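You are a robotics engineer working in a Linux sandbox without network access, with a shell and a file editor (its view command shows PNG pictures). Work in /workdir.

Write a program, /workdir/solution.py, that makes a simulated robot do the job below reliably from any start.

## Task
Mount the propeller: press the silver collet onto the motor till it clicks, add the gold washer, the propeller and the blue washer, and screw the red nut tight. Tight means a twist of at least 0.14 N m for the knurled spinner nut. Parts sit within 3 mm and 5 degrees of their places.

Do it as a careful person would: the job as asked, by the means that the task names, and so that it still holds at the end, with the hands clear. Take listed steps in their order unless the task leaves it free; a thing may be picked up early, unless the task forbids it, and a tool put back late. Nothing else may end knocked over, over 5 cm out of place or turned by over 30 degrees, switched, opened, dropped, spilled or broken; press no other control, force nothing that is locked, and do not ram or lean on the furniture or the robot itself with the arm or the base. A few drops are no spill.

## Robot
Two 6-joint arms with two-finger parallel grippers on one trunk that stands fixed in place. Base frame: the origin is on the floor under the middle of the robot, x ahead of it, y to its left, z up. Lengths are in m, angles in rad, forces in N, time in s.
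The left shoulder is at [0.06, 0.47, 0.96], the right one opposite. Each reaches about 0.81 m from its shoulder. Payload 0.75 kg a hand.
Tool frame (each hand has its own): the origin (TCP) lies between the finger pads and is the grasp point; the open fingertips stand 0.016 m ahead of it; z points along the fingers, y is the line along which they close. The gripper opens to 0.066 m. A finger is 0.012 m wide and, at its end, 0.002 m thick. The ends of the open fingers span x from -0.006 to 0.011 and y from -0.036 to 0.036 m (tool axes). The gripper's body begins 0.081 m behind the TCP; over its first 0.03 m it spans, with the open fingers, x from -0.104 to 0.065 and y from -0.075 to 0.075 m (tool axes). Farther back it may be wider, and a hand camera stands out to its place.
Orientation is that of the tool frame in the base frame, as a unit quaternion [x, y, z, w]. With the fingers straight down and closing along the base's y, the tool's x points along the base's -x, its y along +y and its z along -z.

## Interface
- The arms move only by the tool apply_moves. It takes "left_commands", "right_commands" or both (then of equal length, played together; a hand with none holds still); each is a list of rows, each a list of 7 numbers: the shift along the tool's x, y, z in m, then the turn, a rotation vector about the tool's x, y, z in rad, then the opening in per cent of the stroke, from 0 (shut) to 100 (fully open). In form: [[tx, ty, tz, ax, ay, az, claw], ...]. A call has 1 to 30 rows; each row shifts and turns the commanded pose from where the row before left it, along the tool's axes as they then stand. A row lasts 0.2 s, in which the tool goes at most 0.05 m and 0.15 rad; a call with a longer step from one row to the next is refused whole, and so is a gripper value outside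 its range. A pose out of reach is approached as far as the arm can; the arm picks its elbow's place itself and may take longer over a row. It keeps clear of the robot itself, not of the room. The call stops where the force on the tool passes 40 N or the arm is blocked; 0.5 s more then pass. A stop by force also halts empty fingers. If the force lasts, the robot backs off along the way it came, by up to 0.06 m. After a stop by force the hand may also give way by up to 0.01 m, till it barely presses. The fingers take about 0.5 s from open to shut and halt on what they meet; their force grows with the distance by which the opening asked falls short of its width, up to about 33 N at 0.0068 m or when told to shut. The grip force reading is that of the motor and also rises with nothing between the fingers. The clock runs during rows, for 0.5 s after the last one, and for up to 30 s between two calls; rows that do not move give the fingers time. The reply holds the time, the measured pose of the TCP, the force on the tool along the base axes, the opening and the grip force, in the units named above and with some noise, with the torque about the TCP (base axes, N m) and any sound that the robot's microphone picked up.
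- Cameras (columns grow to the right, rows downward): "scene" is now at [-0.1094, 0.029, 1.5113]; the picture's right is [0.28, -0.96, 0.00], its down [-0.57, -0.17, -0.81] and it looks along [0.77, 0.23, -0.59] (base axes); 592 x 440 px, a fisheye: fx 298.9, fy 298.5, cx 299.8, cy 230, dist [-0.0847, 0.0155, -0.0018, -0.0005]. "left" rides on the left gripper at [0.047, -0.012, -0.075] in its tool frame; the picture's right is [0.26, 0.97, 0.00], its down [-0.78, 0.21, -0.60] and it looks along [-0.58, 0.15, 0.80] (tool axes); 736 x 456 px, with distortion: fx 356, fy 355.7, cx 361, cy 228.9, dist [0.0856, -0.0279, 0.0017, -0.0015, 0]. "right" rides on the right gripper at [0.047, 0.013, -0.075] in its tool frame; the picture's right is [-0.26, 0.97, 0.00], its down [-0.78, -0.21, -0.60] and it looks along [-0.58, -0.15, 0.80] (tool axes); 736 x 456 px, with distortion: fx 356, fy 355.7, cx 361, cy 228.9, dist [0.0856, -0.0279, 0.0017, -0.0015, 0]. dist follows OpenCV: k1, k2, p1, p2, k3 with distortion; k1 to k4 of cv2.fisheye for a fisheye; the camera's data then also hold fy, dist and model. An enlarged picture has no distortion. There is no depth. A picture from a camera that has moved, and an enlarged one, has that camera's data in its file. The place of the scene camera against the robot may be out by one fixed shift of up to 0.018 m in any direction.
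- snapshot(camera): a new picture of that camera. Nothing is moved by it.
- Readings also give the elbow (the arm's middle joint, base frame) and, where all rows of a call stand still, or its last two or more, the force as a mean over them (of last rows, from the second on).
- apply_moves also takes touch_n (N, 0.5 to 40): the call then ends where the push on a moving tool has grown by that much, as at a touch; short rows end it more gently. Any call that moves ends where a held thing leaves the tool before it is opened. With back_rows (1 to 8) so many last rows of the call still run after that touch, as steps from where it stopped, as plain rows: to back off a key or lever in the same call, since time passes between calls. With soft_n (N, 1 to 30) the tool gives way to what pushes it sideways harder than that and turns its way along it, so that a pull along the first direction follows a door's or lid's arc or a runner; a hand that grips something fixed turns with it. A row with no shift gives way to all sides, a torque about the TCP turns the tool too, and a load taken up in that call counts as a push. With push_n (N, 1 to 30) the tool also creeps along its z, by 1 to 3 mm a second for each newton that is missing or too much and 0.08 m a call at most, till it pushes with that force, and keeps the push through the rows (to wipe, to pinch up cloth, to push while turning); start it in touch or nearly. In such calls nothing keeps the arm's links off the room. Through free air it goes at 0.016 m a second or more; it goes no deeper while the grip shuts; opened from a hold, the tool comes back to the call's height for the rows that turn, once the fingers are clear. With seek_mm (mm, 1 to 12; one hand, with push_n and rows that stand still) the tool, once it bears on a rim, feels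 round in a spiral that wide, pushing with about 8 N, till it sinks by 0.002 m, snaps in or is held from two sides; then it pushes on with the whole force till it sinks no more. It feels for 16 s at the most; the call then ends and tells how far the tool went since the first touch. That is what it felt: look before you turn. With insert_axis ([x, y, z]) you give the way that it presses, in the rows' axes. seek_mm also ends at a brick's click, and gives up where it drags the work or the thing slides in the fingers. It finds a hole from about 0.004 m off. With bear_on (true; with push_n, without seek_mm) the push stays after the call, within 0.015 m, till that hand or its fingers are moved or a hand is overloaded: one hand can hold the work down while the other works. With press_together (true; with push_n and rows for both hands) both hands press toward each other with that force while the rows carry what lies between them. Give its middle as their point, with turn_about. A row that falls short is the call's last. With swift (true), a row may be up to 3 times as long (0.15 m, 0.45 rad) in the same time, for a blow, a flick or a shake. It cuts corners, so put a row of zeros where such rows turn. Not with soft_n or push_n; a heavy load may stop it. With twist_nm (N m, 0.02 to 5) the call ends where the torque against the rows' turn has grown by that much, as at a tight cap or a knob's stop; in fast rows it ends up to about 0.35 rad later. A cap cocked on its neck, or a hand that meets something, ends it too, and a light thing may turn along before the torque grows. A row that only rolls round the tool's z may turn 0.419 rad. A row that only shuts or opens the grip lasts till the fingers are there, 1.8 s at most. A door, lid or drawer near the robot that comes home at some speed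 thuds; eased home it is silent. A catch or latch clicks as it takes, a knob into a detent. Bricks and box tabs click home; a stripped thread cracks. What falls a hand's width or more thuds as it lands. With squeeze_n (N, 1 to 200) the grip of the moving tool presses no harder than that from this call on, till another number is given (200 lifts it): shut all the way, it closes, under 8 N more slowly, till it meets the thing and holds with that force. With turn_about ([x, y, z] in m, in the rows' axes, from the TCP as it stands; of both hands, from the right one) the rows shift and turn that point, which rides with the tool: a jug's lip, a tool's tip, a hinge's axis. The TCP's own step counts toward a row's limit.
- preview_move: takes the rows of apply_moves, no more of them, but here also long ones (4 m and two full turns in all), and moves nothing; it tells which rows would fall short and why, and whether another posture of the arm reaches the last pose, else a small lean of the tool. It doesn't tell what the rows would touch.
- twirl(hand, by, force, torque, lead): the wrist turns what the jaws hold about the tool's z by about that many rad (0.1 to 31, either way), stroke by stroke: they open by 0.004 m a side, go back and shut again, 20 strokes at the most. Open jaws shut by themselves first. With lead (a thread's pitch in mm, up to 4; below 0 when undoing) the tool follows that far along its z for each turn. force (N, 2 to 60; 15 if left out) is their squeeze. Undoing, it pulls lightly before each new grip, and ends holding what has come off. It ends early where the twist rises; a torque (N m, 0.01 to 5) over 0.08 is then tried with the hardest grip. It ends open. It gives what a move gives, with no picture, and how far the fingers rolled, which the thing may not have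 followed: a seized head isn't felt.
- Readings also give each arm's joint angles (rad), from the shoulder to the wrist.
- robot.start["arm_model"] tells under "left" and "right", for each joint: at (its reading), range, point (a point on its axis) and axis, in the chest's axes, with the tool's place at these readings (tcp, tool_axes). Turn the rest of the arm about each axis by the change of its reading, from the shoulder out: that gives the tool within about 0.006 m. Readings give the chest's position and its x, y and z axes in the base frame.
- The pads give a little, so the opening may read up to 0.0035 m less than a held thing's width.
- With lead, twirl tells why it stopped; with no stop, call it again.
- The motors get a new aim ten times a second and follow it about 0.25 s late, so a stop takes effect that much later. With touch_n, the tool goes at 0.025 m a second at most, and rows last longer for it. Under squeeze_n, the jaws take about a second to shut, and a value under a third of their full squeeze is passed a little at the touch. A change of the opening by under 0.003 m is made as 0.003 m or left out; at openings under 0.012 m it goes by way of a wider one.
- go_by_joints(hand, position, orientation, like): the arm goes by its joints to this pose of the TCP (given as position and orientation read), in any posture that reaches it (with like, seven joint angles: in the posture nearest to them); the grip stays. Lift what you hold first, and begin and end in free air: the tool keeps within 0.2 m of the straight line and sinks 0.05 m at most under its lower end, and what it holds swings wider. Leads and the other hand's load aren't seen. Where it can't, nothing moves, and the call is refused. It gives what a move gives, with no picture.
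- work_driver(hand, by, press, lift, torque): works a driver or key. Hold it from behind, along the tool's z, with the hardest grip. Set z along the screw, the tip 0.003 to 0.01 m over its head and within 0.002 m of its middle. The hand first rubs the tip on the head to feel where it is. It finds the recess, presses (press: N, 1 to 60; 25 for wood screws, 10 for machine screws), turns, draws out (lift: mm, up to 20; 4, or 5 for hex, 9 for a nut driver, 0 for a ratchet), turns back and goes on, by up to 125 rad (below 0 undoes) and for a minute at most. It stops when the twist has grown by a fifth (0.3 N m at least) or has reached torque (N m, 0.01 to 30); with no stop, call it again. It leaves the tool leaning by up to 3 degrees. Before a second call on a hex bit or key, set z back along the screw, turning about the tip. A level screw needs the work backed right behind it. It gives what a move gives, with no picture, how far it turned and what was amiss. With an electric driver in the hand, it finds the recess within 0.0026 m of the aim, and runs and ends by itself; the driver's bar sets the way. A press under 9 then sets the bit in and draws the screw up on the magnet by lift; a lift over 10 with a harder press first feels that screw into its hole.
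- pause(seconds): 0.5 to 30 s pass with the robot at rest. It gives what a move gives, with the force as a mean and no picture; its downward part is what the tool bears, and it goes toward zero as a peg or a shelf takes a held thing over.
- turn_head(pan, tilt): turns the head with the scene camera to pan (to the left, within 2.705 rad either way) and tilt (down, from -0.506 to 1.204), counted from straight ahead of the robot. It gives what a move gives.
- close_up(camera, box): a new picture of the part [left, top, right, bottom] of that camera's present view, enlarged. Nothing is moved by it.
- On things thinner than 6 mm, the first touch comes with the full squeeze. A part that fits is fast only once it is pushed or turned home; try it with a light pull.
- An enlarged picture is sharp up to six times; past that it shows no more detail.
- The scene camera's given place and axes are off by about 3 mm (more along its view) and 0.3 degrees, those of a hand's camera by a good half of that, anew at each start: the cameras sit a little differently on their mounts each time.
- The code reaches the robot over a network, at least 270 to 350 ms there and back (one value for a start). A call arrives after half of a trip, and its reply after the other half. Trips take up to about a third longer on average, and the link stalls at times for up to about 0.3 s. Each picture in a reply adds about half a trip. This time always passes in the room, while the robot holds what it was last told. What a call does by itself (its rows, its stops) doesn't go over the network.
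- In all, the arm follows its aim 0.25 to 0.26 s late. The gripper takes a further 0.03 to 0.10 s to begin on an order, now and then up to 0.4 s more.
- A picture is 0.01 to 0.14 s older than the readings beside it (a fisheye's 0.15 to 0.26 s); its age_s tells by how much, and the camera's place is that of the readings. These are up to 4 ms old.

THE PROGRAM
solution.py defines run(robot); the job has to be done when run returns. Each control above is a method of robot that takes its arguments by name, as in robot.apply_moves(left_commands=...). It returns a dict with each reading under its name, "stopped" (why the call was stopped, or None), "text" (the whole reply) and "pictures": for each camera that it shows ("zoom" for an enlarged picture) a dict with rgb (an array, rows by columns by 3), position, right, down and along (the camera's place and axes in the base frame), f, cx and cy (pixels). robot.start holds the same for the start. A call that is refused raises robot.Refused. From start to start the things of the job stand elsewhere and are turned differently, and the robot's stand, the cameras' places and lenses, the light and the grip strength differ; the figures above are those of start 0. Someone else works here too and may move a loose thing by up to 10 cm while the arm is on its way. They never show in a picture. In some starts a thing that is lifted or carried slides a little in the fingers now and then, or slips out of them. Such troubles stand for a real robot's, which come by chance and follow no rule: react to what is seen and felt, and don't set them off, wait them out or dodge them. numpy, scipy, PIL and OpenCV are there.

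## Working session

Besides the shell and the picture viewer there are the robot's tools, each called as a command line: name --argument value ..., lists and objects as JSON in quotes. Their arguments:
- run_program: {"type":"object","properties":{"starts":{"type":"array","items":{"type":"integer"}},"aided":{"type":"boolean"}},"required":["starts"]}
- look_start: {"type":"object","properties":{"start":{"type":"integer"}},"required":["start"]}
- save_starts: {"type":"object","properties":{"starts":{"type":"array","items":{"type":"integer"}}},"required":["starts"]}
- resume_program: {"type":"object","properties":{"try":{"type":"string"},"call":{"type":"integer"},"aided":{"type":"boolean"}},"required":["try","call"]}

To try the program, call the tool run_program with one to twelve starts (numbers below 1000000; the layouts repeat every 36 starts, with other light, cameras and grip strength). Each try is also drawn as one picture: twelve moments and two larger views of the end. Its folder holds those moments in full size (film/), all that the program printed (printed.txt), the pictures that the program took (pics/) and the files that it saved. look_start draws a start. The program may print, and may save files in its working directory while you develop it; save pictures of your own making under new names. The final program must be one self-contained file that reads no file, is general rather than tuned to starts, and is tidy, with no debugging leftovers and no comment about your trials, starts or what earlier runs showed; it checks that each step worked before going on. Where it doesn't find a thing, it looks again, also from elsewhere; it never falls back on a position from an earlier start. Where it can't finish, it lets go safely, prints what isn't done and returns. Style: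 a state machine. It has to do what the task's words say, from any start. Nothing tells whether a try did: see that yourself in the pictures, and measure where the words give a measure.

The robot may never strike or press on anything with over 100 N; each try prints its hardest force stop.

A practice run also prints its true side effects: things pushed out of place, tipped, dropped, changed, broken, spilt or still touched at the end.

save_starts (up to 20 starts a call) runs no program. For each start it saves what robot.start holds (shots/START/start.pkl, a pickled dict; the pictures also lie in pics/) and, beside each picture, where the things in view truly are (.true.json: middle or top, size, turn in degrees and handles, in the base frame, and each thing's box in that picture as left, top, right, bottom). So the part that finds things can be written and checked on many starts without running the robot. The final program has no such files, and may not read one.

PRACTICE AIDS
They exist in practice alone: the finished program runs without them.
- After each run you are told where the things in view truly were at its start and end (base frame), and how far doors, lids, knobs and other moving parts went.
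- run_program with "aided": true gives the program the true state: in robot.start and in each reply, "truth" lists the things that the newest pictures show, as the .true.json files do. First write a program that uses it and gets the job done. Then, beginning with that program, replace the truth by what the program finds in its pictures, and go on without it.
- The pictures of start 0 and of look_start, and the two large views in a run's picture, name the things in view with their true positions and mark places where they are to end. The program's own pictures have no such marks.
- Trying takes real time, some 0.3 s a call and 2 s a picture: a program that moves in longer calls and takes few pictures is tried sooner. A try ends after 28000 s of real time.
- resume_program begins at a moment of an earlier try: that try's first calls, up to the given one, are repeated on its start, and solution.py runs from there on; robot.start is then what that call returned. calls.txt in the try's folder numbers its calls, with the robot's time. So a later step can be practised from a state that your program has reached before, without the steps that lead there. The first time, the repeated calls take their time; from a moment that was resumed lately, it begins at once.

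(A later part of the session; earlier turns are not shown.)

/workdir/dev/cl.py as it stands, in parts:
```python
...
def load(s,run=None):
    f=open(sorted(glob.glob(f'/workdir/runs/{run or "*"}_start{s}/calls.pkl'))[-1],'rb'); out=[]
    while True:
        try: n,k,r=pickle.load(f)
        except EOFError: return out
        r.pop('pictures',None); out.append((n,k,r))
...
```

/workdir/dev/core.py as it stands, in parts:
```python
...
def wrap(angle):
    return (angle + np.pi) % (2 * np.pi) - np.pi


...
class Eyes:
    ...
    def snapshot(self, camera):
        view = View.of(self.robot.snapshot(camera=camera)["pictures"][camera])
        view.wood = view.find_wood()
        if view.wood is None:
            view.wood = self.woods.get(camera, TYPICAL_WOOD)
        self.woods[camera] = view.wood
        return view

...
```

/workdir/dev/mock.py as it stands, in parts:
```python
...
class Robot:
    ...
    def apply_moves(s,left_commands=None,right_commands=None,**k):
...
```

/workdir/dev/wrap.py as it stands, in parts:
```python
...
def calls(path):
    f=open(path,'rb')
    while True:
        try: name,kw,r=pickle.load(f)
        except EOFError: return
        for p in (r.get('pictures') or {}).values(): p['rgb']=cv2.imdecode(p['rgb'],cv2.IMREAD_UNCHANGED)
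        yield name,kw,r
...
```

```bash
cd /workdir && grep -n -B9 -A6 "\[232\] STOP" runs/024_start204/out.txt | cut -c1-200; grep -n -B7 -A3 "\[210\] STOP" runs/020_start186/out.txt | cut -c1-200; python3 - <<'EOF'
import sys; sys.path.insert(0,'dev')
import wrap, numpy as np
np.set_printoptions(precision=4,suppress=True,linewidth=200)
for run,c in (('024_start204',232),('020_start186',210)):
  for i,(n,kw,r) in enumerate(wrap.calls(f'runs/{run}/calls.pkl')):
    if i in (c-1,c): 
        print(i,n,{k:(np.array(v) if isinstance(v,list) else v) for k,v in kw.items()}, r.get('clock'), r.get('right_position'), r.get('right_gripper_width'))
    if i>c: break
EOF
```

```text
194-   learn surprise [-0.3  1.2  0.8 -0.2  0.2  0.3] rest [-1.   1.  -0.3 -0.   0.1  0.2]
195-   [224] glide x1 left [ 1.2  0.6  0.5 -0.  -0.5 -0.1] F [0.2 0.3 2.7] Tq [-0.04, 0.09, 0.08] w 42.2 
196-   learn surprise [-0.1 -0.4 -0.2  0.   0.1  0. ] rest [-0.9  0.5 -0.3  0.   0.1  0.2]
197-   fit[pick] red nut: 408.4 -219.1 15.6 tilt 89.8@-143 sup 0.46 cov 1.00 col 0.88 moved [-0.6 -0.6  0.3 -0.1  0.1 -0.2] T[410 -214 15 t90 y-142.0]  f023
198-   [227] glide x1 left [-0.2  0.9  0.1 -0.   0.1  0.2] F [ 1.6 -0.2  2.3] Tq [-0.05, 0.14, 0.09] w 42.2 
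199-   [227] settle x0 left [-0.2  0.9  0.1 -0.   0.1  0.2] F [ 1.6 -0.2  2.3] Tq [-0.05, 0.14, 0.09] w 42.2 
200-   [228] glide x1 left [-1.4 -0.5 -0.2 -0.   0.2  0.1] F [0.5 0.5 2.4] Tq [-0.03, 0.08, 0.05] w 42.2 
201-   [230] settle x2 left [ 0.5  0.   0.9  0.3 -0.2 -0. ] F [2.6 0.1 0.9] Tq [0.03, 0.16, 0.07] w 42.2 
202-   [231] grip 0 F [1.6 0.1 3. ] Tq [0.04, 0.09, 0.05] w 28.9 ff 32.2
203:   [232] STOP stopped in row 9 (right hand): the held thing left the tool; the commanded pose is now the measured one
204-PICK was interrupted: stopped in row 9 (right hand): the held thing left the tool; the commanded pose is now the measured one
205-== RECOVER red nut call 232 clock 619 cpu 106 rss 295
206-   [233] grip 12 F [0.8 0.2 1. ] Tq [-0.06, 0.02, 0.01] w 12.2 ff 0.0
207-   [235] travel right via 0 q [0.53, 0.14, 1.9, 0.51, 0.44, -0.46] left [-0.1  0.1 -0.   0.9 -0.1 -1.2] w 12.2 
208-== CHECK red nut call 235 clock 624 cpu 106 rss 295
209-   [236] travel right via 0 q [-0.52, -0.24, 1.6, 0.0, 1.78, -0.52] left [-0.  -0.  -0.   0.1 -0.  -0.1] w 12.2 
170-   learn surprise [ 1.4 -0.5  0.4 -0.1 -0.2 -0.3] rest [ 0.1 -0.7  0.3 -0.1 -0.  -0. ]
171-   fit[pick] red nut: 482.9 -69.8 15.2 tilt 89.1@1 sup 0.44 cov 1.00 col 0.66 moved [ 0.5  0.4 -0.1  0.  -0.6 -0.1] T[483 -72 15 t90 y1.0]  f019
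172-   [201] glide x1 left [-1.6 -1.3 -1.5 -0.7  0.5  0.1] F [0.1 1.2 1.5] Tq [-0.08, 0.07, -0.08] w 42.0 
173-   [202] settle x1 left [ 0.1  0.3  1.5  0.  -0.1  0.2] F [-2.2 -3.3  1.1] Tq [0.04, -0.07, 0.08] w 42.0 
174-   [203] glide x1 left [-0.9 -0.1 -1.3  0.   0.2  0. ] F [0.2 0.7 1.4] Tq [-0.07, 0.09, -0.08] w 42.0 
175-   [208] settle x5 left [-1.5 -0.8 -2.8 -0.4  0.2 -0.1] F [ 1.5  2.5 -1.4] Tq [-0.04, 0.11, -0.06] w 42.0 
176-   [209] grip 0 F [ 0.3  1.2 -0.3] Tq [0.05, 0.0, -0.03] w 28.8 ff 33.6
177:   [210] STOP stopped in row 7 (right hand): the held thing left the tool; the commanded pose is now the measured one
178-PICK was interrupted: stopped in row 7 (right hand): the held thing left the tool; the commanded pose is now the measured one
179-== RECOVER red nut call 210 clock 555 cpu 70 rss 294
180-   [211] grip 12 F [1.2 0.  0.2] Tq [-0.02, -0.02, 0.03] w 12.0 ff 0.0
231 apply_moves {'right_commands': array([[0., 0., 0., 0., 0., 0., 0.]]), 'squeeze_n': 200} 615.6 [0.4152, -0.2142, 0.8861] 0.0289
232 apply_moves {'right_commands': array([[-0.0101,  0.002 , -0.0061, -0.0032, -0.0216, -0.0064,  0.    ],
       [-0.0033,  0.001 , -0.0046,  0.0001, -0.0001,  0.0001,  0.    ],
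       [-0.0033,  0.001 , -0.0046,  0.0001, -0.0001,  0.0001,  0.    ],
       [-0.0032,  0.001 , -0.0046,  0.0001, -0.0001,  0.0001,  0.    ],
       [-0.0032,  0.001 , -0.0046,  0.0001, -0.0001,  0.0001,  0.    ],
       [-0.0032,  0.001 , -0.0046,  0.0002, -0.    ,  0.0001,  0.    ],
       [-0.0032,  0.001 , -0.0046,  0.0002, -0.    ,  0.0002,  0.    ],
       [-0.0032,  0.001 , -0.0046,  0.0002, -0.    ,  0.0002,  0.    ],
       [ 0.    ,  0.    ,  0.    ,  0.    ,  0.    ,  0.    ,  0.    ]])} 618.8 [0.4155, -0.2138, 0.9252] 0.0
209 apply_moves {'right_commands': array([[0., 0., 0., 0., 0., 0., 0.]]), 'squeeze_n': 200} 552.4 [0.471, -0.0607, 0.8955] 0.0288
210 apply_moves {'right_commands': array([[-0.001 ,  0.0006, -0.0009, -0.0014,  0.0005,  0.0043,  0.    ],
       [-0.0033, -0.0005, -0.0047,  0.0008, -0.0002,  0.0007,  0.    ],
       [-0.0033, -0.0005, -0.0047,  0.0008, -0.0002,  0.0007,  0.    ],
       [-0.0033, -0.0005, -0.0047,  0.0008, -0.0002,  0.0008,  0.    ],
       [-0.0033, -0.0005, -0.0047,  0.0008, -0.0002,  0.0008,  0.    ],
       [-0.0033, -0.0005, -0.0047,  0.0008, -0.0002,  0.0008,  0.    ],
       [-0.0033, -0.0005, -0.0047,  0.0008, -0.0002,  0.0008,  0.    ],
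       [-0.0033, -0.0005, -0.0047,  0.0008, -0.0002,  0.0008,  0.    ],
       [ 0.    ,  0.    ,  0.    ,  0.    ,  0.    ,  0.    ,  0.    ]])} 554.9 [0.4711, -0.0607, 0.9247] 0.0
```

```bash
cd /workdir && cat > solution.py <<'EOF'
import sys; sys.path.insert(0,'/workdir/dev')
import wrap
def run(robot):
    s=robot.start
    def show(tag,r):
        print(tag,r.get('clock'),r.get('right_position'),r.get('right_gripper_width'),r.get('right_finger_force'),r.get('stopped'),r.get('heard'),[ (t['centre'],t.get('tilt')) for t in ((r.get('truth') or {}).get('things',[]) if isinstance(r.get('truth'),dict) else (r.get('truth') or [])) if 'nut' in t['name']])
    show('start',s)
    for i,(n,kw,r) in enumerate(wrap.calls('/workdir/runs/024_start204/calls.pkl')):
        if i==232: break
    show('lift',robot.apply_moves(**kw))
    for k in range(3): show('pic',robot.snapshot(camera='scene'))
EOF
```

```text
(no output)
```

resume_program --try "024_start204" --call 231 --aided true

```text
start 204: the program ran to its end; ended at 622 s after 4 calls; force stops 0; side effects: none; picture: runs/031_start204/film.png
truly, at the start (base frame, m): drive washer middle [0.314, -0.018, 0.867], turned 171.0 degrees; propeller middle [0.323, 0.144, 0.866], turned -107.0 degrees; prop washer middle [0.386, -0.161, 0.881], turned -89.0 degrees; collet middle [0.288, -0.074, 0.866], turned 167.0 degrees; knurled spinner nut middle [0.41, -0.214, 0.875], turned -142.0 degrees; peg block middle [0.413, -0.133, 0.872], turned -89.0 degrees; multimeter lead middle [0.565, 0.098, 0.868]; flight battery middle [0.59, -0.05, 0.876], turned -86.0 degrees; flight battery middle [0.566, -0.388, 0.876], turned -90.0 degrees; spare wing rib middle [0.55, 0.255, 0.862], turned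 -87.0 degrees; multimeter plug middle [0.623, 0.04, 0.864], turned 21.0 degrees; long black supply lead middle [0.604, -0.38, 0.863]
truly, at the end (base frame, m): drive washer middle [0.405, 0.005, 0.974], turned 147.0 degrees; propeller middle [0.405, 0.005, 0.987], turned -29.0 degrees; prop washer middle [0.405, 0.005, 0.995], turned 14.0 degrees; knurled spinner nut middle [0.416, -0.21, 0.874], turned -95.0 degrees; peg block middle [0.413, -0.134, 0.872], turned -89.0 degrees; flight battery middle [0.59, -0.05, 0.876], turned -86.0 degrees; long black supply lead middle [0.604, -0.38, 0.863]; long red supply lead middle [0.606, -0.385, 0.863]; flight battery middle [0.665, -0.05, 0.876], turned -90.0 degrees; fire tray middle [0.728, -0.165, 0.874], turned -90.0 degrees; charge lead plug middle [0.714, -0.09, 0.864], turned -37.0 degrees; multimeter plug middle [0.623, 0.04, 0.864], turned 21.0 degrees; multimeter lead middle [0.565, 0.098, 0.868]; black battery lead middle [0.598, -0.534, 0.871]; charge lead middle [0.782, -0.037, 0.864]; multimeter dial middle [0.696, 0.12, 0.902], turned to -50.0 degrees (shut -50.0, open 50.0)
truly, parts that move: multimeter dial turns from -50 (shut) to 50 (open) degrees: -50 at the start, -50 to -50 on the way, -50 at the end
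start 615.6 [0.4153, -0.2141, 0.886] 0.0289 33.5 None None [([0.411, -0.215, 0.875], 90)]
lift 619.7 [0.4149, -0.2137, 0.9243] 0.0 25.4 stopped in row 9 (right hand): the held thing left the tool; the commanded pose is now the measured one None [([0.416, -0.208, 0.874], 104)]
pic None None None None None None [([0.416, -0.209, 0.874], 104)]
pic None None None None None None [([0.416, -0.208, 0.874], 104)]
pic None None None None None None [([0.416, -0.21, 0.874], 104)]
```

```bash
cd /workdir && cp dev/sol_v1.py solution.py && ls runs/025_start218/film runs/025_start218/pics | head -30; ls runs/025_start218/pics | wc -l; grep -n "" runs/025_start218/calls.txt | awk '{print $0}' | sed -n 255,300p | tr '\n' ';'
```

```text
runs/025_start218/film:
00_0s.png
01_43s.png
02_74s.png
03_143s.png
04_213s.png
05_270s.png
06_397s.png
07_521s.png
08_738s.png
09_1028s.png
10_1148s.png
11_1290s.png

runs/025_start218/pics:
000_left.json
000_left.png
000_right.json
000_right.png
000_scene.json
000_scene.png
003_scene.json
003_scene.png
010_zoom.json
010_zoom.png
011_zoom.json
011_zoom.png
012_zoom.json
012_zoom.png
013_zoom.json
486
255:255 625.6 s go_by_joints;256:256 628.0 s apply_moves;257:257 634.5 s apply_moves;258:258 634.8 s close_up;259:259 635.7 s close_up;260:260 636.2 s close_up;261:261 636.6 s close_up;262:262 637.1 s close_up;263:263 637.7 s close_up;264:264 638.1 s close_up;265:265 638.6 s close_up;266:266 639.0 s close_up;267:267 643.4 s close_up;268:268 653.0 s apply_moves;269:269 655.6 s apply_moves;270:270 655.9 s snapshot;271:271 657.2 s close_up;272:272 663.1 s apply_moves;273:273 663.4 s snapshot;274:274 664.4 s close_up;275:275 675.1 s apply_moves;276:276 681.9 s apply_moves;277:277 682.2 s snapshot;278:278 683.4 s close_up;279:279 693.6 s apply_moves;280:280 696.1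 s apply_moves;281:281 696.4 s close_up;282:282 703.8 s apply_moves;283:283 708.2 s apply_moves;284:284 708.5 s snapshot;285:285 709.6 s close_up;286:286 716.9 s apply_moves;287:287 721.3 s apply_moves;288:288 721.6 s close_up;289:289 722.1 s close_up;290:290 722.5 s close_up;291:291 723.0 s close_up;292:292 723.4 s close_up;293:293 723.9 s close_up;294:294 724.4 s close_up;295:295 724.8 s close_up;296:296 728.5 s close_up;297:297 738.2 s apply_moves;298:298 740.8 s apply_moves;299:299 741.1 s snapshot;300:300 742.2 s close_up;
```

View /workdir/runs/025_start218/film.png

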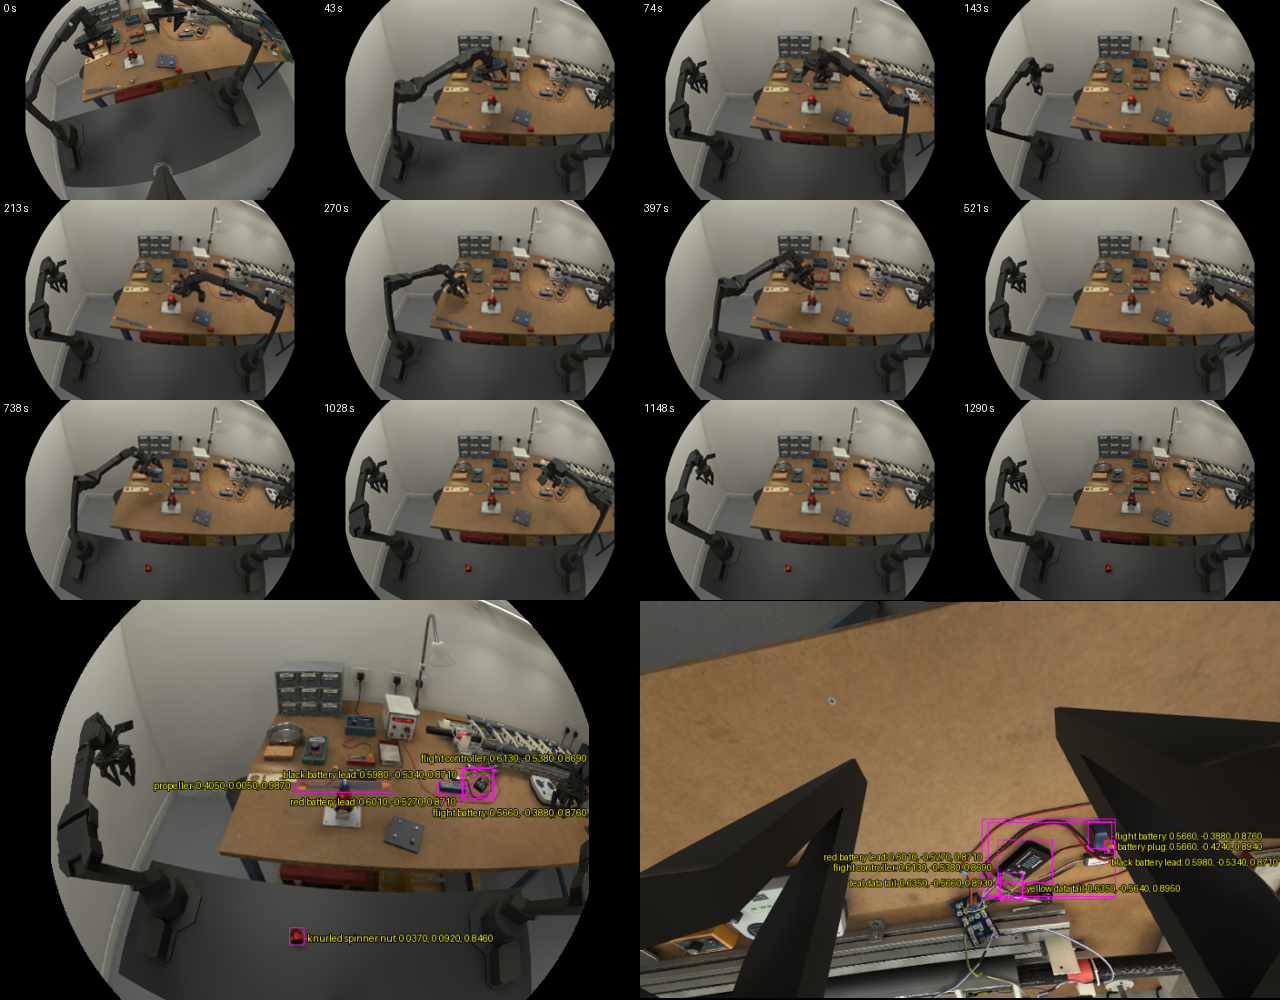

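```bash
cd /workdir && grep -n -B16 -A8 "\[122\] STOP" runs/020_start184/out.txt | cut -c1-210; python3 - <<'EOF'
import sys; sys.path.insert(0,'dev')
import wrap, numpy as np
last=None
for i,(n,kw,r) in enumerate(wrap.calls('runs/020_start184/calls.pkl')):
    T=r.get('truth'); T=T['things'] if isinstance(T,dict) else T
    for t in T or []:
        if 'nut' in t['name'] and t['centre']!=last: last=t['centre']; print(i,n,r.get('clock'),last,t.get('tilt'))
    if i>150: break
EOF
python3 - <<'EOF'
import json,glob
for s in range(36):
    f=glob.glob(f'/workdir/shots/{s}/pics/*scene.true.json')
    if not f: continue
    T=json.load(open(f[0])); T=T['things'] if isinstance(T,dict) else T
    d={t['name']:t for t in T}
    print(s,*[f"{k[:6]} {d[k]['centre'][0]:.3f},{d[k]['centre'][1]:.3f} t{d[k].get('tilt')}" for k in ('knurled spinner nut','collet','drive washer') if k in d],sep=' | ')
EOF
```

```text
99-   fit[take_stock] blue washer: 436.2 -59.5 21.1 tilt 1.7@-17 sup 0.29 cov 0.99 col 0.94 moved [ 0.2 -0.  -0.1  0.4  0.4 -0. ] T[435 -53 21 t0 y-115.0]  
100-   fit[take_stock] red nut: 402.6 146.7 23.0 tilt 89.4@62 sup 0.25 cov 1.00 col 0.99 moved [ 0.1 -0.3 -0.   0.2 -0.1  0.5] T[399 153 23 t90 y62.0]  
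101-== INSPECT gold washer call 110 clock 292 cpu 55 rss 301
102-== CHOOSE gold washer call 110 clock 292 cpu 55 rss 301
103-   plan red nut cost 0.9 left h 8.5 lean -30 sh 0.0 relay 357.3 -21.7 19.5 tilt 0.0@0
104-== PICK red nut call 110 clock 292 cpu 57 rss 301
105-   [112] travel left via 0 q [-0.38, 0.7, 1.45, -0.99, 1.43, 2.12] left [-0.  -0.   0.2 -0.1 -0.   0. ] w 40.1 
106-   learn surprise [ 0.6 -1.1  0.9 -0.   0.1 -0.2] rest [ 0.2 -0.5  0.6 -0.   0.1 -0.1]
107-   fit[pick] red nut: 403.3 147.9 23.4 tilt 89.7@61 sup 0.47 cov 1.00 col 0.83 moved [ 0.7  1.   0.5 -0.   0.  -0.2] T[399 153 23 t90 y62.0]  f012
108-   [115] glide x1 left [-0.9  0.6 -0.6 -0.1  0.3 -0. ] F [-4.6  1.6  1.5] Tq [0.05, 0.06, -0.1] w 40.1 
109-   [115] settle x0 left [-0.9  0.6 -0.6 -0.1  0.3 -0. ] F [-4.6  1.6  1.5] Tq [0.05, 0.06, -0.1] w 40.1 
110-   [116] glide x1 left [-0.7  1.2 -1.3 -0.1  0.5  0. ] F [-4.3  2.2  0.7] Tq [0.02, 0.06, -0.11] w 40.1 
111-   [118] settle x2 left [0.2 1.  1.1 0.1 0.2 0.3] F [-0.1 -1.4  0.6] Tq [0.0, -0.04, 0.08] w 40.1 
112-   [119] grip 0 F [ 2.  -1.4  2.4] Tq [0.02, 0.01, -0.05] w 28.9 ff 28.8
113-   [120] glide x1 left [-1.  -0.2  1.4 -0.2  0.  -0. ] F [ 4.5 -2.9 -3.7] Tq [-0.02, -0.04, 0.08] w 28.9 
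114-== SET_DOWN red nut call 120 clock 325 cpu 58 rss 301
115:   [122] STOP stopped in row 10 (left hand): the held thing left the tool; the commanded pose is now the measured one
116-SET_DOWN was interrupted: stopped in row 10 (left hand): the held thing left the tool; the commanded pose is now the measured one
117-== RECOVER red nut call 122 clock 335 cpu 58 rss 301
118-   [123] grip 0 F [1.1 0.  0.8] Tq [0.03, 0.02, 0.03] w 0.0 ff 21.4
119-   [124] grip 12 F [ 1.3 -3.   0.8] Tq [0.06, 0.02, 0.01] w 12.1 ff 0.1
120-   [126] travel left via 0 q [-1.21, 0.5, 0.9, 0.58, 1.23, 1.75] left [-0.  -0.2 -0.1  0.2 -0.3 -0.2] w 12.1 
121-== CHECK red nut call 126 clock 341 cpu 58 rss 301
122-   [128] travel left via 0 q [0.52, -0.24, 1.6, -0.0, 1.78, 0.52] left [-0.1  0.1  0.1  0.1  0.  -0.2] w 12.1 
123-   on_axis propeller: 407.3 98.5 132.5 tilt 0.3@-102 sup 0.10 cov 0.75 col 0.10 off seat [0.  0.2 5.9] T[327 288 6 t0 y-83.0]  f013
0 start 0.0 [0.399, 0.153, 0.883] 90
120 apply_moves 325.4 [0.392, 0.17, 0.918] 90
121 apply_moves 332.4 [0.347, 0.051, 1.16] 26
122 apply_moves 335.3 [0.139, -0.038, 0.846] 104
138 apply_moves 368.1 [0.139, -0.039, 0.846] 104
139 apply_moves 369.2 [0.139, -0.038, 0.846] 104
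0 | knurle 0.458,-0.183 t90 | collet 0.455,0.230 t96 | drive  0.502,0.175 t0
1 | knurle 0.372,-0.036 t90 | collet 0.491,-0.128 t96 | drive  0.416,0.204 t11
2 | knurle 0.261,-0.224 t90 | collet 0.275,0.024 t96 | drive  0.445,0.160 t0
3 | knurle 0.415,0.097 t90 | collet 0.392,0.375 t96 | drive  0.358,0.158 t0
4 | knurle 0.399,0.153 t90 | collet 0.384,-0.070 t96 | drive  0.279,0.209 t0
5 | knurle 0.463,-0.102 t90 | collet 0.330,-0.208 t96 | drive  0.361,0.184 t28
6 | knurle 0.483,-0.072 t90 | collet 0.381,0.047 t96 | drive  0.476,0.217 t26
7 | knurle 0.396,0.175 t93 | collet 0.426,0.218 t103 | drive  0.342,0.263 t0
8 | knurle 0.245,-0.047 t90 | collet 0.398,-0.137 t96 | drive  0.368,-0.260 t0
9 | knurle 0.278,-0.053 t90 | collet 0.449,0.073 t107 | drive  0.482,-0.177 t0
10 | knurle 0.312,0.176 t90 | collet 0.446,0.208 t96 | drive  0.506,-0.020 t0
11 | knurle 0.358,-0.053 t104 | collet 0.395,-0.158 t94 | drive  0.537,-0.166 t0
12 | knurle 0.481,-0.129 t90 | collet 0.349,0.037 t96 | drive  0.371,-0.081 t0
13 | knurle 0.462,0.205 t104 | collet 0.350,0.039 t96 | drive  0.503,0.284 t0
14 | knurle 0.522,-0.210 t90 | collet 0.344,-0.041 t96 | drive  0.336,-0.179 t0
15 | knurle 0.477,0.252 t90 | collet 0.262,0.374 t96 | drive  0.322,0.053 t0
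16 | knurle 0.449,-0.235 t90 | collet 0.277,0.112 t96 | drive  0.386,-0.050 t0
17 | knurle 0.345,0.126 t90 | collet 0.318,-0.184 t96 | drive  0.411,-0.014 t18
18 | knurle 0.316,-0.152 t90 | collet 0.475,-0.300 t96 | drive  0.360,0.018 t0
19 | knurle 0.392,-0.107 t90 | collet 0.296,-0.159 t96 | drive  0.478,0.156 t0
20 | knurle 0.472,0.006 t90 | collet 0.295,-0.143 t96 | drive  0.297,0.093 t0
21 | knurle 0.467,0.100 t90 | collet 0.393,0.004 t96 | drive  0.438,-0.093 t0
22 | knurle 0.321,0.222 t90 | collet 0.515,-0.021 t96 | drive  0.510,0.225 t0
23 | knurle 0.529,0.084 t90 | collet 0.400,-0.011 t101 | drive  0.512,0.243 t0
24 | knurle 0.410,-0.214 t90 | collet 0.288,-0.074 t96 | drive  0.314,-0.018 t0
25 | knurle 0.396,-0.019 t104 | collet 0.467,-0.139 t96 | drive  0.356,-0.184 t0
26 | knurle 0.404,0.052 t90 | collet 0.457,-0.131 t96 | drive  0.324,0.046 t0
27 | knurle 0.368,0.012 t90 | collet 0.453,0.063 t84 | drive  0.469,0.142 t0
28 | knurle 0.381,-0.030 t90 | collet 0.267,-0.203 t96 | drive  0.336,-0.291 t0
29 | knurle 0.486,-0.102 t90 | collet 0.391,-0.098 t114 | drive  0.353,-0.268 t0
30 | knurle 0.472,0.009 t90 | collet 0.416,0.085 t106 | drive  0.429,0.198 t0
31 | knurle 0.280,0.111 t104 | collet 0.475,-0.072 t96 | drive  0.282,-0.010 t0
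32 | knurle 0.378,0.123 t90 | collet 0.508,0.159 t96 | drive  0.487,0.095 t0
33 | knurle 0.378,-0.195 t90 | collet 0.334,0.186 t96 | drive  0.433,0.008 t0
34 | knurle 0.459,-0.115 t90 | collet 0.324,-0.054 t94 | drive  0.286,-0.206 t0
35 | knurle 0.335,0.112 t90 | collet 0.304,0.299 t96 | drive  0.301,0.227 t0
```

```bash
cd /workdir && cat src/38_search.py src/40_bench.py src/20_view.py
```

```text
# ---------------------------------------------------------------- searching for parts

def lying(shape, tilt, height, turns):
    """Poses of the shape with its axis tilted from the upright and its middle at this height."""
    return list(frame(height * UP) @ spin(2, np.array(turns) * DEG) @ spin(1, tilt * DEG) @ frame(-shape.middle))


# The ways in which a thing may rest on the bench, as poses with its middle over the origin.
RESTING = {
    MOTOR: [np.eye(4)],
    COLLET: [np.eye(4), *lying(COLLET, 96, 6 * MM, range(0, 360, 12))],
    GOLD: [np.eye(4), *lying(GOLD, 90, GOLD.radius, range(0, 180, 15))],
    PROPELLER: list(spin(2, np.arange(0, 180, 3) * DEG)),
    BLUE: [np.eye(4)],
    NUT: [np.eye(4), *lying(NUT, 90, NUT.radius, range(0, 360, 12))],
}
# The same for things that lie partly or wholly on something else.
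PROPPED = {
    COLLET: [*lying(COLLET, 84, 9 * MM, range(0, 360, 12)), *lying(COLLET, 109, 10 * MM, range(0, 360, 12))],
    GOLD: lying(GOLD, 22, 11 * MM, range(0, 360, 45)),
    BLUE: [frame(PEG_SEAT * UP)],
    NUT: [*lying(NUT, 104, 15 * MM, range(0, 360, 12)), *lying(NUT, 20, 23 * MM, range(0, 360, 45))],
}
PLATE = np.array([42, 55, 8]) * MM


def lies_down(pose):
    return abs(pose[2, 2]) < 0.5


def turned(pose, turn, point):
    """The pose turned by this rotation vector about the point."""
    return frame(point, rot(turn)) @ frame(-point) @ pose


def search(view, shape, spots, count=4):
    """The likeliest resting poses of the shape over the given spots (x, y), the best first."""
    resting = RESTING[shape] + (PROPPED[shape] if shape in (GOLD, BLUE) else [])
    spots = np.c_[spots, np.full(len(spots), BENCH_Z)]
    blur = 0.4 * shape.radius / view.pixel_size(spots.mean(0))
    tinted = cv2.GaussianBlur(view.colour(shape.colour), (0, 0), blur)
    spots = spots[look_up(view, tinted, apply(resting[-1], [shape.middle]), spots)[:, 0] > 0.15]
    if shape is PROPELLER:
        spots = spots[between_tips(view, spots)]
    side = 0.2 * (view.eye[2] - BENCH_Z)
    cells, found = np.floor(spots[:, :2] / side) @ (1000, 1), []
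    for cell in np.unique(cells):
        group = spots[cells == cell]
        centre = group.mean(0)
        scores = np.array([scan(view, shape, shifted(pose, centre), group - centre) for pose in resting])
        for _ in range(2):
            k, i = np.unravel_index(scores.argmax(), scores.shape)
            found.append((scores[k, i], shifted(resting[k], group[i])))
            scores[:, norm(group - group[i]) < 15 * MM] = 0
    best = []
    for score, pose in sorted(found, key=lambda entry: -entry[0]):
        if score > 0 and all(norm(apply(pose, shape.middle) - apply(p, shape.middle)) > 8 * MM for p in best):
            best.append(pose)
    return best[:count]


def between_tips(view, spots):
    """Which spots have something orange at the distance of a blade's tip."""
    orange = cv2.GaussianBlur(view.colour("orange"), (0, 0), 2)
    tips = look_up(view, orange, ring(116 * MM, 6 * MM, 90), spots)
    return tips.max(1, initial=0) > 0.6


def headroom(shape, pose, motor, shifts=UNMOVED):
    """How high the part, moved by each of the shifts, is over the bench or the stand's plate."""
    points = apply(pose, shape.skin[0]) - motor[:3, 3]
    points = points[points[:, 2] < points[:, 2].min() + PLATE[2]]
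    x, y, z = (np.float32(points[:, k]) + np.float32(shifts[:, k, None]) for k in range(3))
    on_plate = (np.abs(x) < PLATE[0] - 2 * MM) & (np.abs(y) < PLATE[1] - 2 * MM)
    return (z - PLATE[2] * on_plate).min(1)


def laid_down(shape, pose):
    """The pose on the bare bench that is most like this one."""
    axis = pose[:2, 0 if shape is PROPELLER else 2]
    spot = frame((*apply(pose, shape.middle)[:2], BENCH_Z))
    return spot @ spin(2, np.arctan2(axis[1], axis[0])) @ RESTING[shape][int(lies_down(pose))]


def shortlist(views, shape, poses, shifts, motor, others, count):
    """Each pose moved by the shift that suits it best in the views; only the best few of them."""
    found = []
    for pose in poses:
        scores = sum(scan(view, shape, pose, shifts, others, colourless=0.8) for view in views)
        scores *= headroom(shape, pose, motor, shifts) > -2 * MM
        for _ in range(2):
            best = shifts[scores.argmax()]
            found.append((scores.max(), shifted(pose, best)))
            scores[norm(shifts - best) < 5 * MM] = 0
    return [pose for _, pose in sorted(found, key=lambda entry: -entry[0])[:count]]


def triangulate(views, shape, lead, motor, others):
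    """The pose of a part that the first view shows near the lead, given a second from elsewhere."""
    middle = apply(lead, shape.middle)
    ray = (views[0].eye - middle) / (views[0].eye - middle)[2]
    if shape is PROPELLER:
        poses, reach = [laid_down(shape, lead)], 4 * MM
    else:
        poses = [shifted(pose, (*middle[:2], BENCH_Z)) for pose in RESTING[shape] + PROPPED[shape]]
        poses = [shifted(p, (apply(p, shape.middle) - middle)[2] * ray * (1, 1, 0)) for p in poses]
        reach = max(shape.height / 2, 12 * MM)
    shifts = grid(span(reach, 2 * MM), span(reach, 2 * MM), [0])
    shifts = np.vstack([shifts + rise * ray for rise in np.arange(0, 16 * MM, 2.5 * MM)])
    coarse, fine = ([view.reduced(size * MM, middle) for view in views] for size in (0.8, 0.45))
    poses = shortlist(coarse, shape, poses, shifts, motor, others, 20)
    poses = [turned(pose, turn * UP, apply(pose, shape.middle))
             for pose in poses for turn in (span(4 * DEG, 4 * DEG) if lies_down(pose) else [0])]
    poses = shortlist(fine, shape, poses, grid(*[span(1.4 * MM, 0.7 * MM)] * 3), motor, others, 4)

    def merit(found):
        return found.score * (headroom(shape, found.pose, motor)[0] > -2 * MM)

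    spread = leeway(1, {GOLD: 8, PROPELLER: 1.5, BLUE: 1.5}.get(shape, 5))
    best = max((fit(views, shape, pose, spread, others) for pose in poses), key=merit)
    flat = fit(views, shape, laid_down(shape, best.pose), leeway((1.5, 1.5, 0.3), (0.5, 0.5, 4)), others)
    if merit(flat) > 0.85 * merit(best):
        best = flat
    found = judge(views[1:], shape, best.pose, others) if merit(best) > 0 else Fit(lead)
    found.pose = shifted(found.pose, max(-headroom(shape, found.pose, motor)[0], 0) * UP)
    return found


def in_fingers(views, shape, pose, tool, others):
    """The pose of a held part, which may have slid or swung from the expected one."""
    middle = apply(pose, shape.middle)
    coarse = [view.reduced(0.45 * MM, middle) for view in views]
    shifts = grid(span(10 * MM, MM), [0], span(10 * MM, MM)) @ tool[:3, :3].T
    starts = []
    for swing in span(48 * DEG, 6 * DEG):
        swung = turned(pose, swing * tool[:3, 1], apply(tool, PINCH))
        scores = sum(scan(view, shape, swung, shifts, others) for view in coarse)
        starts.append((scores.max(), shifted(swung, shifts[scores.argmax()])))
    starts.sort(key=lambda entry: -entry[0])
    spread = leeway((2.5, 0.8, 2.5), (1.5, 5, 1.5), tool[:3, :3])
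    expected = fit(views, shape, pose, spread, others)
    slid = max((fit(views, shape, start, spread, others) for _, start in starts[:2]), key=lambda f: f.score)
    return slid if slid.score > 1.15 * expected.score else expected


def with_blades(view, hub):
    """The propeller's pose at this place, turned the way that the view shows its blades."""
    return max(hub @ np.array(RESTING[PROPELLER]),
               key=lambda pose: colour_score(view, PROPELLER, pose, UNMOVED)[0])


def on_axis(views, shape, seat, rise, others):
    """The pose of a part that sits on its seat, or up to `rise` above it."""
    if shape is PROPELLER:
        seat = with_blades(views[0], seat)
    coarse = [view.reduced(0.45 * MM, seat[:3, 3]) for view in views]
    heights = np.arange(-MM, rise, MM)
    scores = [sum(scan(view, shape, shifted(seat, height * UP), UNMOVED, others)[0]
                  for view in coarse) for height in heights]
    starts = (seat, shifted(seat, heights[np.argmax(scores)] * UP))
    return max((fit(views, shape, start, leeway((0.4, 0.4, 1.5), 1.5), others) for start in starts),
               key=lambda f: f.score)


# ---------------------------------------------------------------- the map of the bench

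def on_bench(pose, rays):
    """Where rays, given in a camera's axes, meet the bench top (x, y)."""
    rays = rays @ pose[:3, :3].T
    return pose[:2, 3] + rays[:, :2] * ((BENCH_Z - pose[2, 3]) / rays[:, 2:])


def rays_to(pose, spots):
    return apply(inverse(pose), np.c_[spots, np.full(len(spots), BENCH_Z)])


def grain(top):
    """The fine pattern of the bare wood in a view from above, and where the wood is bare."""
    bare = cv2.erode((top.colour("wood") > 0.5).astype(np.float32), np.ones((7, 7)))

    def blur(image, sigma):
        return (cv2.GaussianBlur(image * bare, (0, 0), sigma)
                / (cv2.GaussianBlur(bare, (0, 0), sigma) + 1e-4))

    light = np.log(top.rgb.sum(2, dtype=np.float32) + 3)
    detail = blur(light, 0.9) - blur(light, 4)
    return np.clip(detail / (np.sqrt(blur(detail ** 2, 5)) + 0.003), -2, 2) * bare, bare


class BenchMap:
    """The head camera's enlarged pictures, joined into one view from above."""

    CORNER = np.array([0.15, -0.55])
    SIZE = (700, 1200)

    def __init__(self, tiles):
        self.tiles = tiles
        self.camera = tiles[0].pose
        self.grain = np.zeros(self.SIZE, np.float32)
        bare, count = np.zeros_like(self.grain), np.zeros_like(self.grain)
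        colours = np.zeros(self.SIZE + (3,), np.float32)
        for tile in tiles:
            self.top = tile.from_above(self.CORNER, self.SIZE, MM)
            pattern, weight = grain(self.top)
            self.grain += pattern
            bare += weight
            colours += self.top.rgb * self.top.valid[..., None]
            count += self.top.valid
        self.grain /= np.maximum(bare, 1)
        self.bare = bare > 0
        self.top.rgb = (colours / np.maximum(count, 1)[..., None]).astype(np.uint8)
        self.top.valid, self.top.maps = count > 0, {}

    def cell(self, points):
        cells = np.rint((np.asarray(points)[..., :2] - self.CORNER) / MM).astype(int)
        return np.clip(cells, 0, np.array(self.SIZE) - 1)

    def match(self, view, half, reach, stride):
        """Patches of grain in the view: their rays, and their places on the map."""
        low, high = self.cell(view.eye - 0.36), self.cell(view.eye + 0.36)
        if (high - low).min() < 60:
            return np.zeros((0, 3)), np.zeros((0, 2))
        corner = self.CORNER + low * MM
        pattern, bare = grain(view.from_above(corner, high - low, MM))
        side = 2 * half + 1
        share = cv2.blur(bare, (side, side))
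        known = np.pad(self.grain, reach + half)[low[0]:, low[1]:]
        found = []
        for i, j in grid(*(np.arange(half, n - half, stride) for n in high - low)):
            if share[i, j] < 0.7:
                continue
            patch = pattern[i - half:i + half + 1, j - half:j + half + 1]
            window = known[i:i + side + 2 * reach, j:j + side + 2 * reach]
            likeness = cv2.matchTemplate(window, patch, cv2.TM_CCORR) / patch.size
            a, b = np.unravel_index(likeness.argmax(), likeness.shape)
            if 0 < a < 2 * reach and 0 < b < 2 * reach and likeness[a, b] > 0.12:
                found.append((i, j, i + a - reach + summit(*likeness[a - 1:a + 2, b]),
                              j + b - reach + summit(*likeness[a, b - 1:b + 2])))
        found = np.reshape(found, (-1, 4)) * MM + np.tile(corner, 2)
        return rays_to(view.pose, found[:, :2]), found[:, 2:]

    def place(self, view, rough):
        """Correct the view's pose by the grain; gives the matches that agree, or None."""
        start = view.pose
        stages = [(16, 50, 20, 1.0)] * rough + [(12, 8, 16, 0.5), (10, 3, 12, 0.3)]
        for half, reach, stride, tolerance in stages:
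            rays, spots = self.match(view, half, reach, stride)
            if reach > 10 and len(spots):
                agree = consensus(on_bench(view.pose, rays), spots)
                rays, spots = rays[agree], spots[agree]
            if len(spots) < 6:
                view.pose = start
                return None
            pose = view.pose

            def misfit(step):
                errors = (on_bench(nudged(pose, step), rays) - spots) / (tolerance * MM)
                return np.r_[errors.ravel(), step[:3] / 0.02, step[3:] / 0.08]

            step = least_squares(misfit, np.zeros(6), loss="cauchy", x_scale=[MM] * 3 + [0.005] * 3).x
            view.pose = nudged(pose, step)
        agree = norm(on_bench(view.pose, rays) - spots) < 0.6 * MM
        if agree.sum() < max(25, 0.4 * len(spots)):
            view.pose = start
            return None
        return rays[agree], spots[agree]


def summit(before, at, after):
    return 0.5 * (before - after) / (before - 2 * at + after - 1e-9)


def consensus(expected, spots):
    """The largest group of matches that are displaced alike."""
    shift, apart = spots - expected, norm(expected[:, None] - expected)
    alike = norm(shift[:, None] - shift) < 1.5 * MM + 0.1 * apart
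    neighbours = (alike & (apart < 0.08)).sum(1)
    return alike[neighbours.argmax()] & (neighbours >= 3)


# ---------------------------------------------------------------- pictures

class View:
    """A picture with its camera: pose (x right, y down, z ahead), lens and white balance."""

    def __init__(self, rgb, pose, focal, centre, model=None, lens=None, wood=None):
        self.rgb, self.pose, self.model, self.lens = rgb, pose, model, lens
        self.focal, self.centre = np.asarray(focal, float), np.asarray(centre, float)
        self.wood = wood
        self.valid = None
        self.hand = None
        self.placed = True
        self.maps = {}

    @classmethod
    def of(cls, picture):
        axes = np.array([picture["right"], picture["down"], picture["along"]], float).T
        pose = frame(picture["position"], Rotation.from_matrix(axes).as_matrix())
        return cls(picture["rgb"], pose, (picture["f"], picture.get("fy", picture["f"])),
                   (picture["cx"], picture["cy"]), picture.get("model"), picture.get("dist"))

    @property
    def eye(self):
        return self.pose[:3, 3]

    def distort(self, x, y):
        if self.model == "fisheye":
            r = np.hypot(x, y) + 1e-12
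            t = np.arctan(r)
            gain = t * np.polyval([*self.lens[3::-1], 1.0], t * t) / r
            return x * gain, y * gain
        if self.model:
            k1, k2, p1, p2, k3 = self.lens
            r2 = np.minimum(x * x + y * y, 2.5)
            gain = 1 + r2 * (k1 + r2 * (k2 + r2 * k3))
            return (x * gain + 2 * p1 * x * y + p2 * (r2 + 2 * x * x),
                    y * gain + 2 * p2 * x * y + p1 * (r2 + 2 * y * y))
        return x, y

    def project(self, points):
        local = (np.asarray(points) - self.eye) @ self.pose[:3, :3]
        depth = np.maximum(local[..., 2], 1e-4)
        plane = self.distort(local[..., 0] / depth, local[..., 1] / depth)
        return np.stack(plane, -1) * self.focal + self.centre

    def contains(self, pixels, margin=2):
        height, width = self.rgb.shape[:2]
        return ((pixels >= margin) & (pixels < (width - margin, height - margin))).all(-1)

    def off_centre(self, point):
        return np.abs(self.project(point) / self.rgb.shape[1::-1] - 0.5).max()

    def pixel_size(self, point):
        return ((point - self.eye) @ self.pose[:3, 2]) / self.focal[0]

    def from_above(self, corner, size, step):
        """This picture as a camera at the same place would take it looking straight down.

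        Rows run along x and columns along y of the bench top, from `corner` on.
        """
        focal = (self.eye[2] - BENCH_Z) / step
        axes = np.array([[0.0, 1.0, 0.0], [1.0, 0.0, 0.0], [0.0, 0.0, -1.0]])
        centre = ((self.eye[:2] - corner) / step)[::-1]
        cells = grid(np.arange(size[0]), np.arange(size[1])) * step + corner
        pixels = self.project(np.c_[cells, np.full(len(cells), BENCH_Z)])
        pixels = pixels.reshape(*size, 2).astype(np.float32)
        top = View(cv2.remap(self.rgb, pixels, None, cv2.INTER_LINEAR), frame(self.eye, axes),
                   (focal, focal), centre, wood=self.wood)
        top.valid = self.contains(pixels)
        return top

    def reduced(self, size, point):
        """The same view with pixels that have at least this size at the point."""
        factor = max(size / self.pixel_size(point), 1)
        rgb = cv2.resize(self.rgb, None, fx=1 / factor, fy=1 / factor, interpolation=cv2.INTER_AREA)
        small = View(rgb, self.pose, self.focal / factor, (self.centre + 0.5) / factor - 0.5,
                     self.model, self.lens, self.wood)
        small.hand = self.hand
        return small

    def tones(self):
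        """Log brightness, log red/green and log green/blue of each pixel."""
        logs = np.log(cv2.GaussianBlur(self.rgb.astype(np.float32), (0, 0), 0.8) + 4)
        return np.dstack([logs.max(2), logs[..., 0] - logs[..., 1], logs[..., 1] - logs[..., 2]])

    def find_wood(self):
        """The tone of the bench top, which serves as this camera's white balance."""
        tones = self.tones()[::3, ::3].reshape(-1, 3)
        brown = ((tones > (3.8, 0.08, 0.12)) & (tones < (5.54, 0.6, 0.8))).all(1)
        return np.median(tones[brown], 0) if brown.sum() > 500 else None

    def colour(self, name):
        """How well each pixel fits the named colour, from 0 to 1."""
        if name not in self.maps:
            tones = self.tones() - np.float32(self.wood)
            low, high, soft = (np.float32(x) for x in COLOURS[name])
            fit = np.clip(1 + np.minimum(tones - low, high - tones) / soft, 0, 1).min(2)
            if name == "shiny":
                fit *= self.glitter(tones[..., 0])
            self.maps[name] = fit if self.valid is None else fit * self.valid
        return self.maps[name]

    def glitter(self, light):
        """How much the brightness varies over a few millimetres, from 0 to 1."""
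        size = np.clip(1.2 * MM * self.focal[0] / max(self.eye[2] - BENCH_Z, 0.1), 1, 10)
        detail = np.abs(light - cv2.GaussianBlur(light, (0, 0), 1.5 * size))
        return np.clip(cv2.GaussianBlur(detail, (0, 0), size) / 0.06 - 0.3, 0, 1)

    def edges(self):
        """Edge strength from 0 to 1 for each of eight edge directions, a little spread out."""
        if "edges" not in self.maps:
            image = cv2.GaussianBlur(self.rgb.astype(np.float32), (0, 0), 0.7)
            level = cv2.GaussianBlur(image, (0, 0), 2.5) + 12
            across, down = (contrast(cv2.Sobel(image, -1, *d) / 8 / level) for d in ((1, 0), (0, 1)))
            xx, yy, xy = ((a * b).sum(2) for a, b in ((across, across), (down, down), (across, down)))
            strength, direction = np.sqrt(xx + yy), np.arctan2(2 * xy, xx - yy)
            strength = strength / (strength + 0.08)
            layers = []
            for k in range(8):
                layer = strength * np.maximum(np.cos(direction - k * np.pi / 4), 0) ** 2
                layer = cv2.GaussianBlur(cv2.dilate(layer, np.ones((2, 2))), (0, 0), 0.8)
                layers.append(layer)
            self.maps["edges"] = np.array(layers)
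        return self.maps["edges"]


def contrast(change):
    """A relative change of colour, weighted so that hue counts for more than shade."""
    shade = change.mean(-1, keepdims=True)
    return 0.5 * shade + 1.5 * (change - shade)


TYPICAL_WOOD = np.array([4.9, 0.24, 0.33])
# Ranges of brightness, red/green and green/blue (logs, relative to the wood), and their softness.
COLOURS = {
    "wood": ((-1.2, -0.06, -0.1), (0.7, 0.06, 0.1), (0.2, 0.04, 0.06)),
    "red": ((-1.3, 0.45, -0.7), (1.5, 4.0, 0.15), (0.3, 0.2, 0.2)),
    "gold": ((-1.3, -0.25, 0.45), (1.5, 0.25, 4.0), (0.3, 0.1, 0.2)),
    "blue": ((-1.3, -4.0, -2.0), (1.5, -0.75, -0.75), (0.3, 0.2, 0.15)),
    "orange": ((-0.3, 0.17, 0.1), (1.5, 0.7, 0.9), (0.3, 0.08, 0.1)),
    "grey": ((-1.2, -0.6, -0.65), (0.3, -0.25, -0.28), (0.3, 0.1, 0.1)),
    "silver": ((-0.4, -0.5, -0.6), (1.5, -0.15, -0.15), (0.4, 0.1, 0.1)),
    "shiny": ((-0.9, -0.5, -0.6), (1.5, -0.03, -0.03), (0.4, 0.1, 0.1)),
    "black": ((-4.0, -0.6, -0.7), (-1.1, 0.2, 0.1), (0.3, 0.2, 0.2)),
}
```

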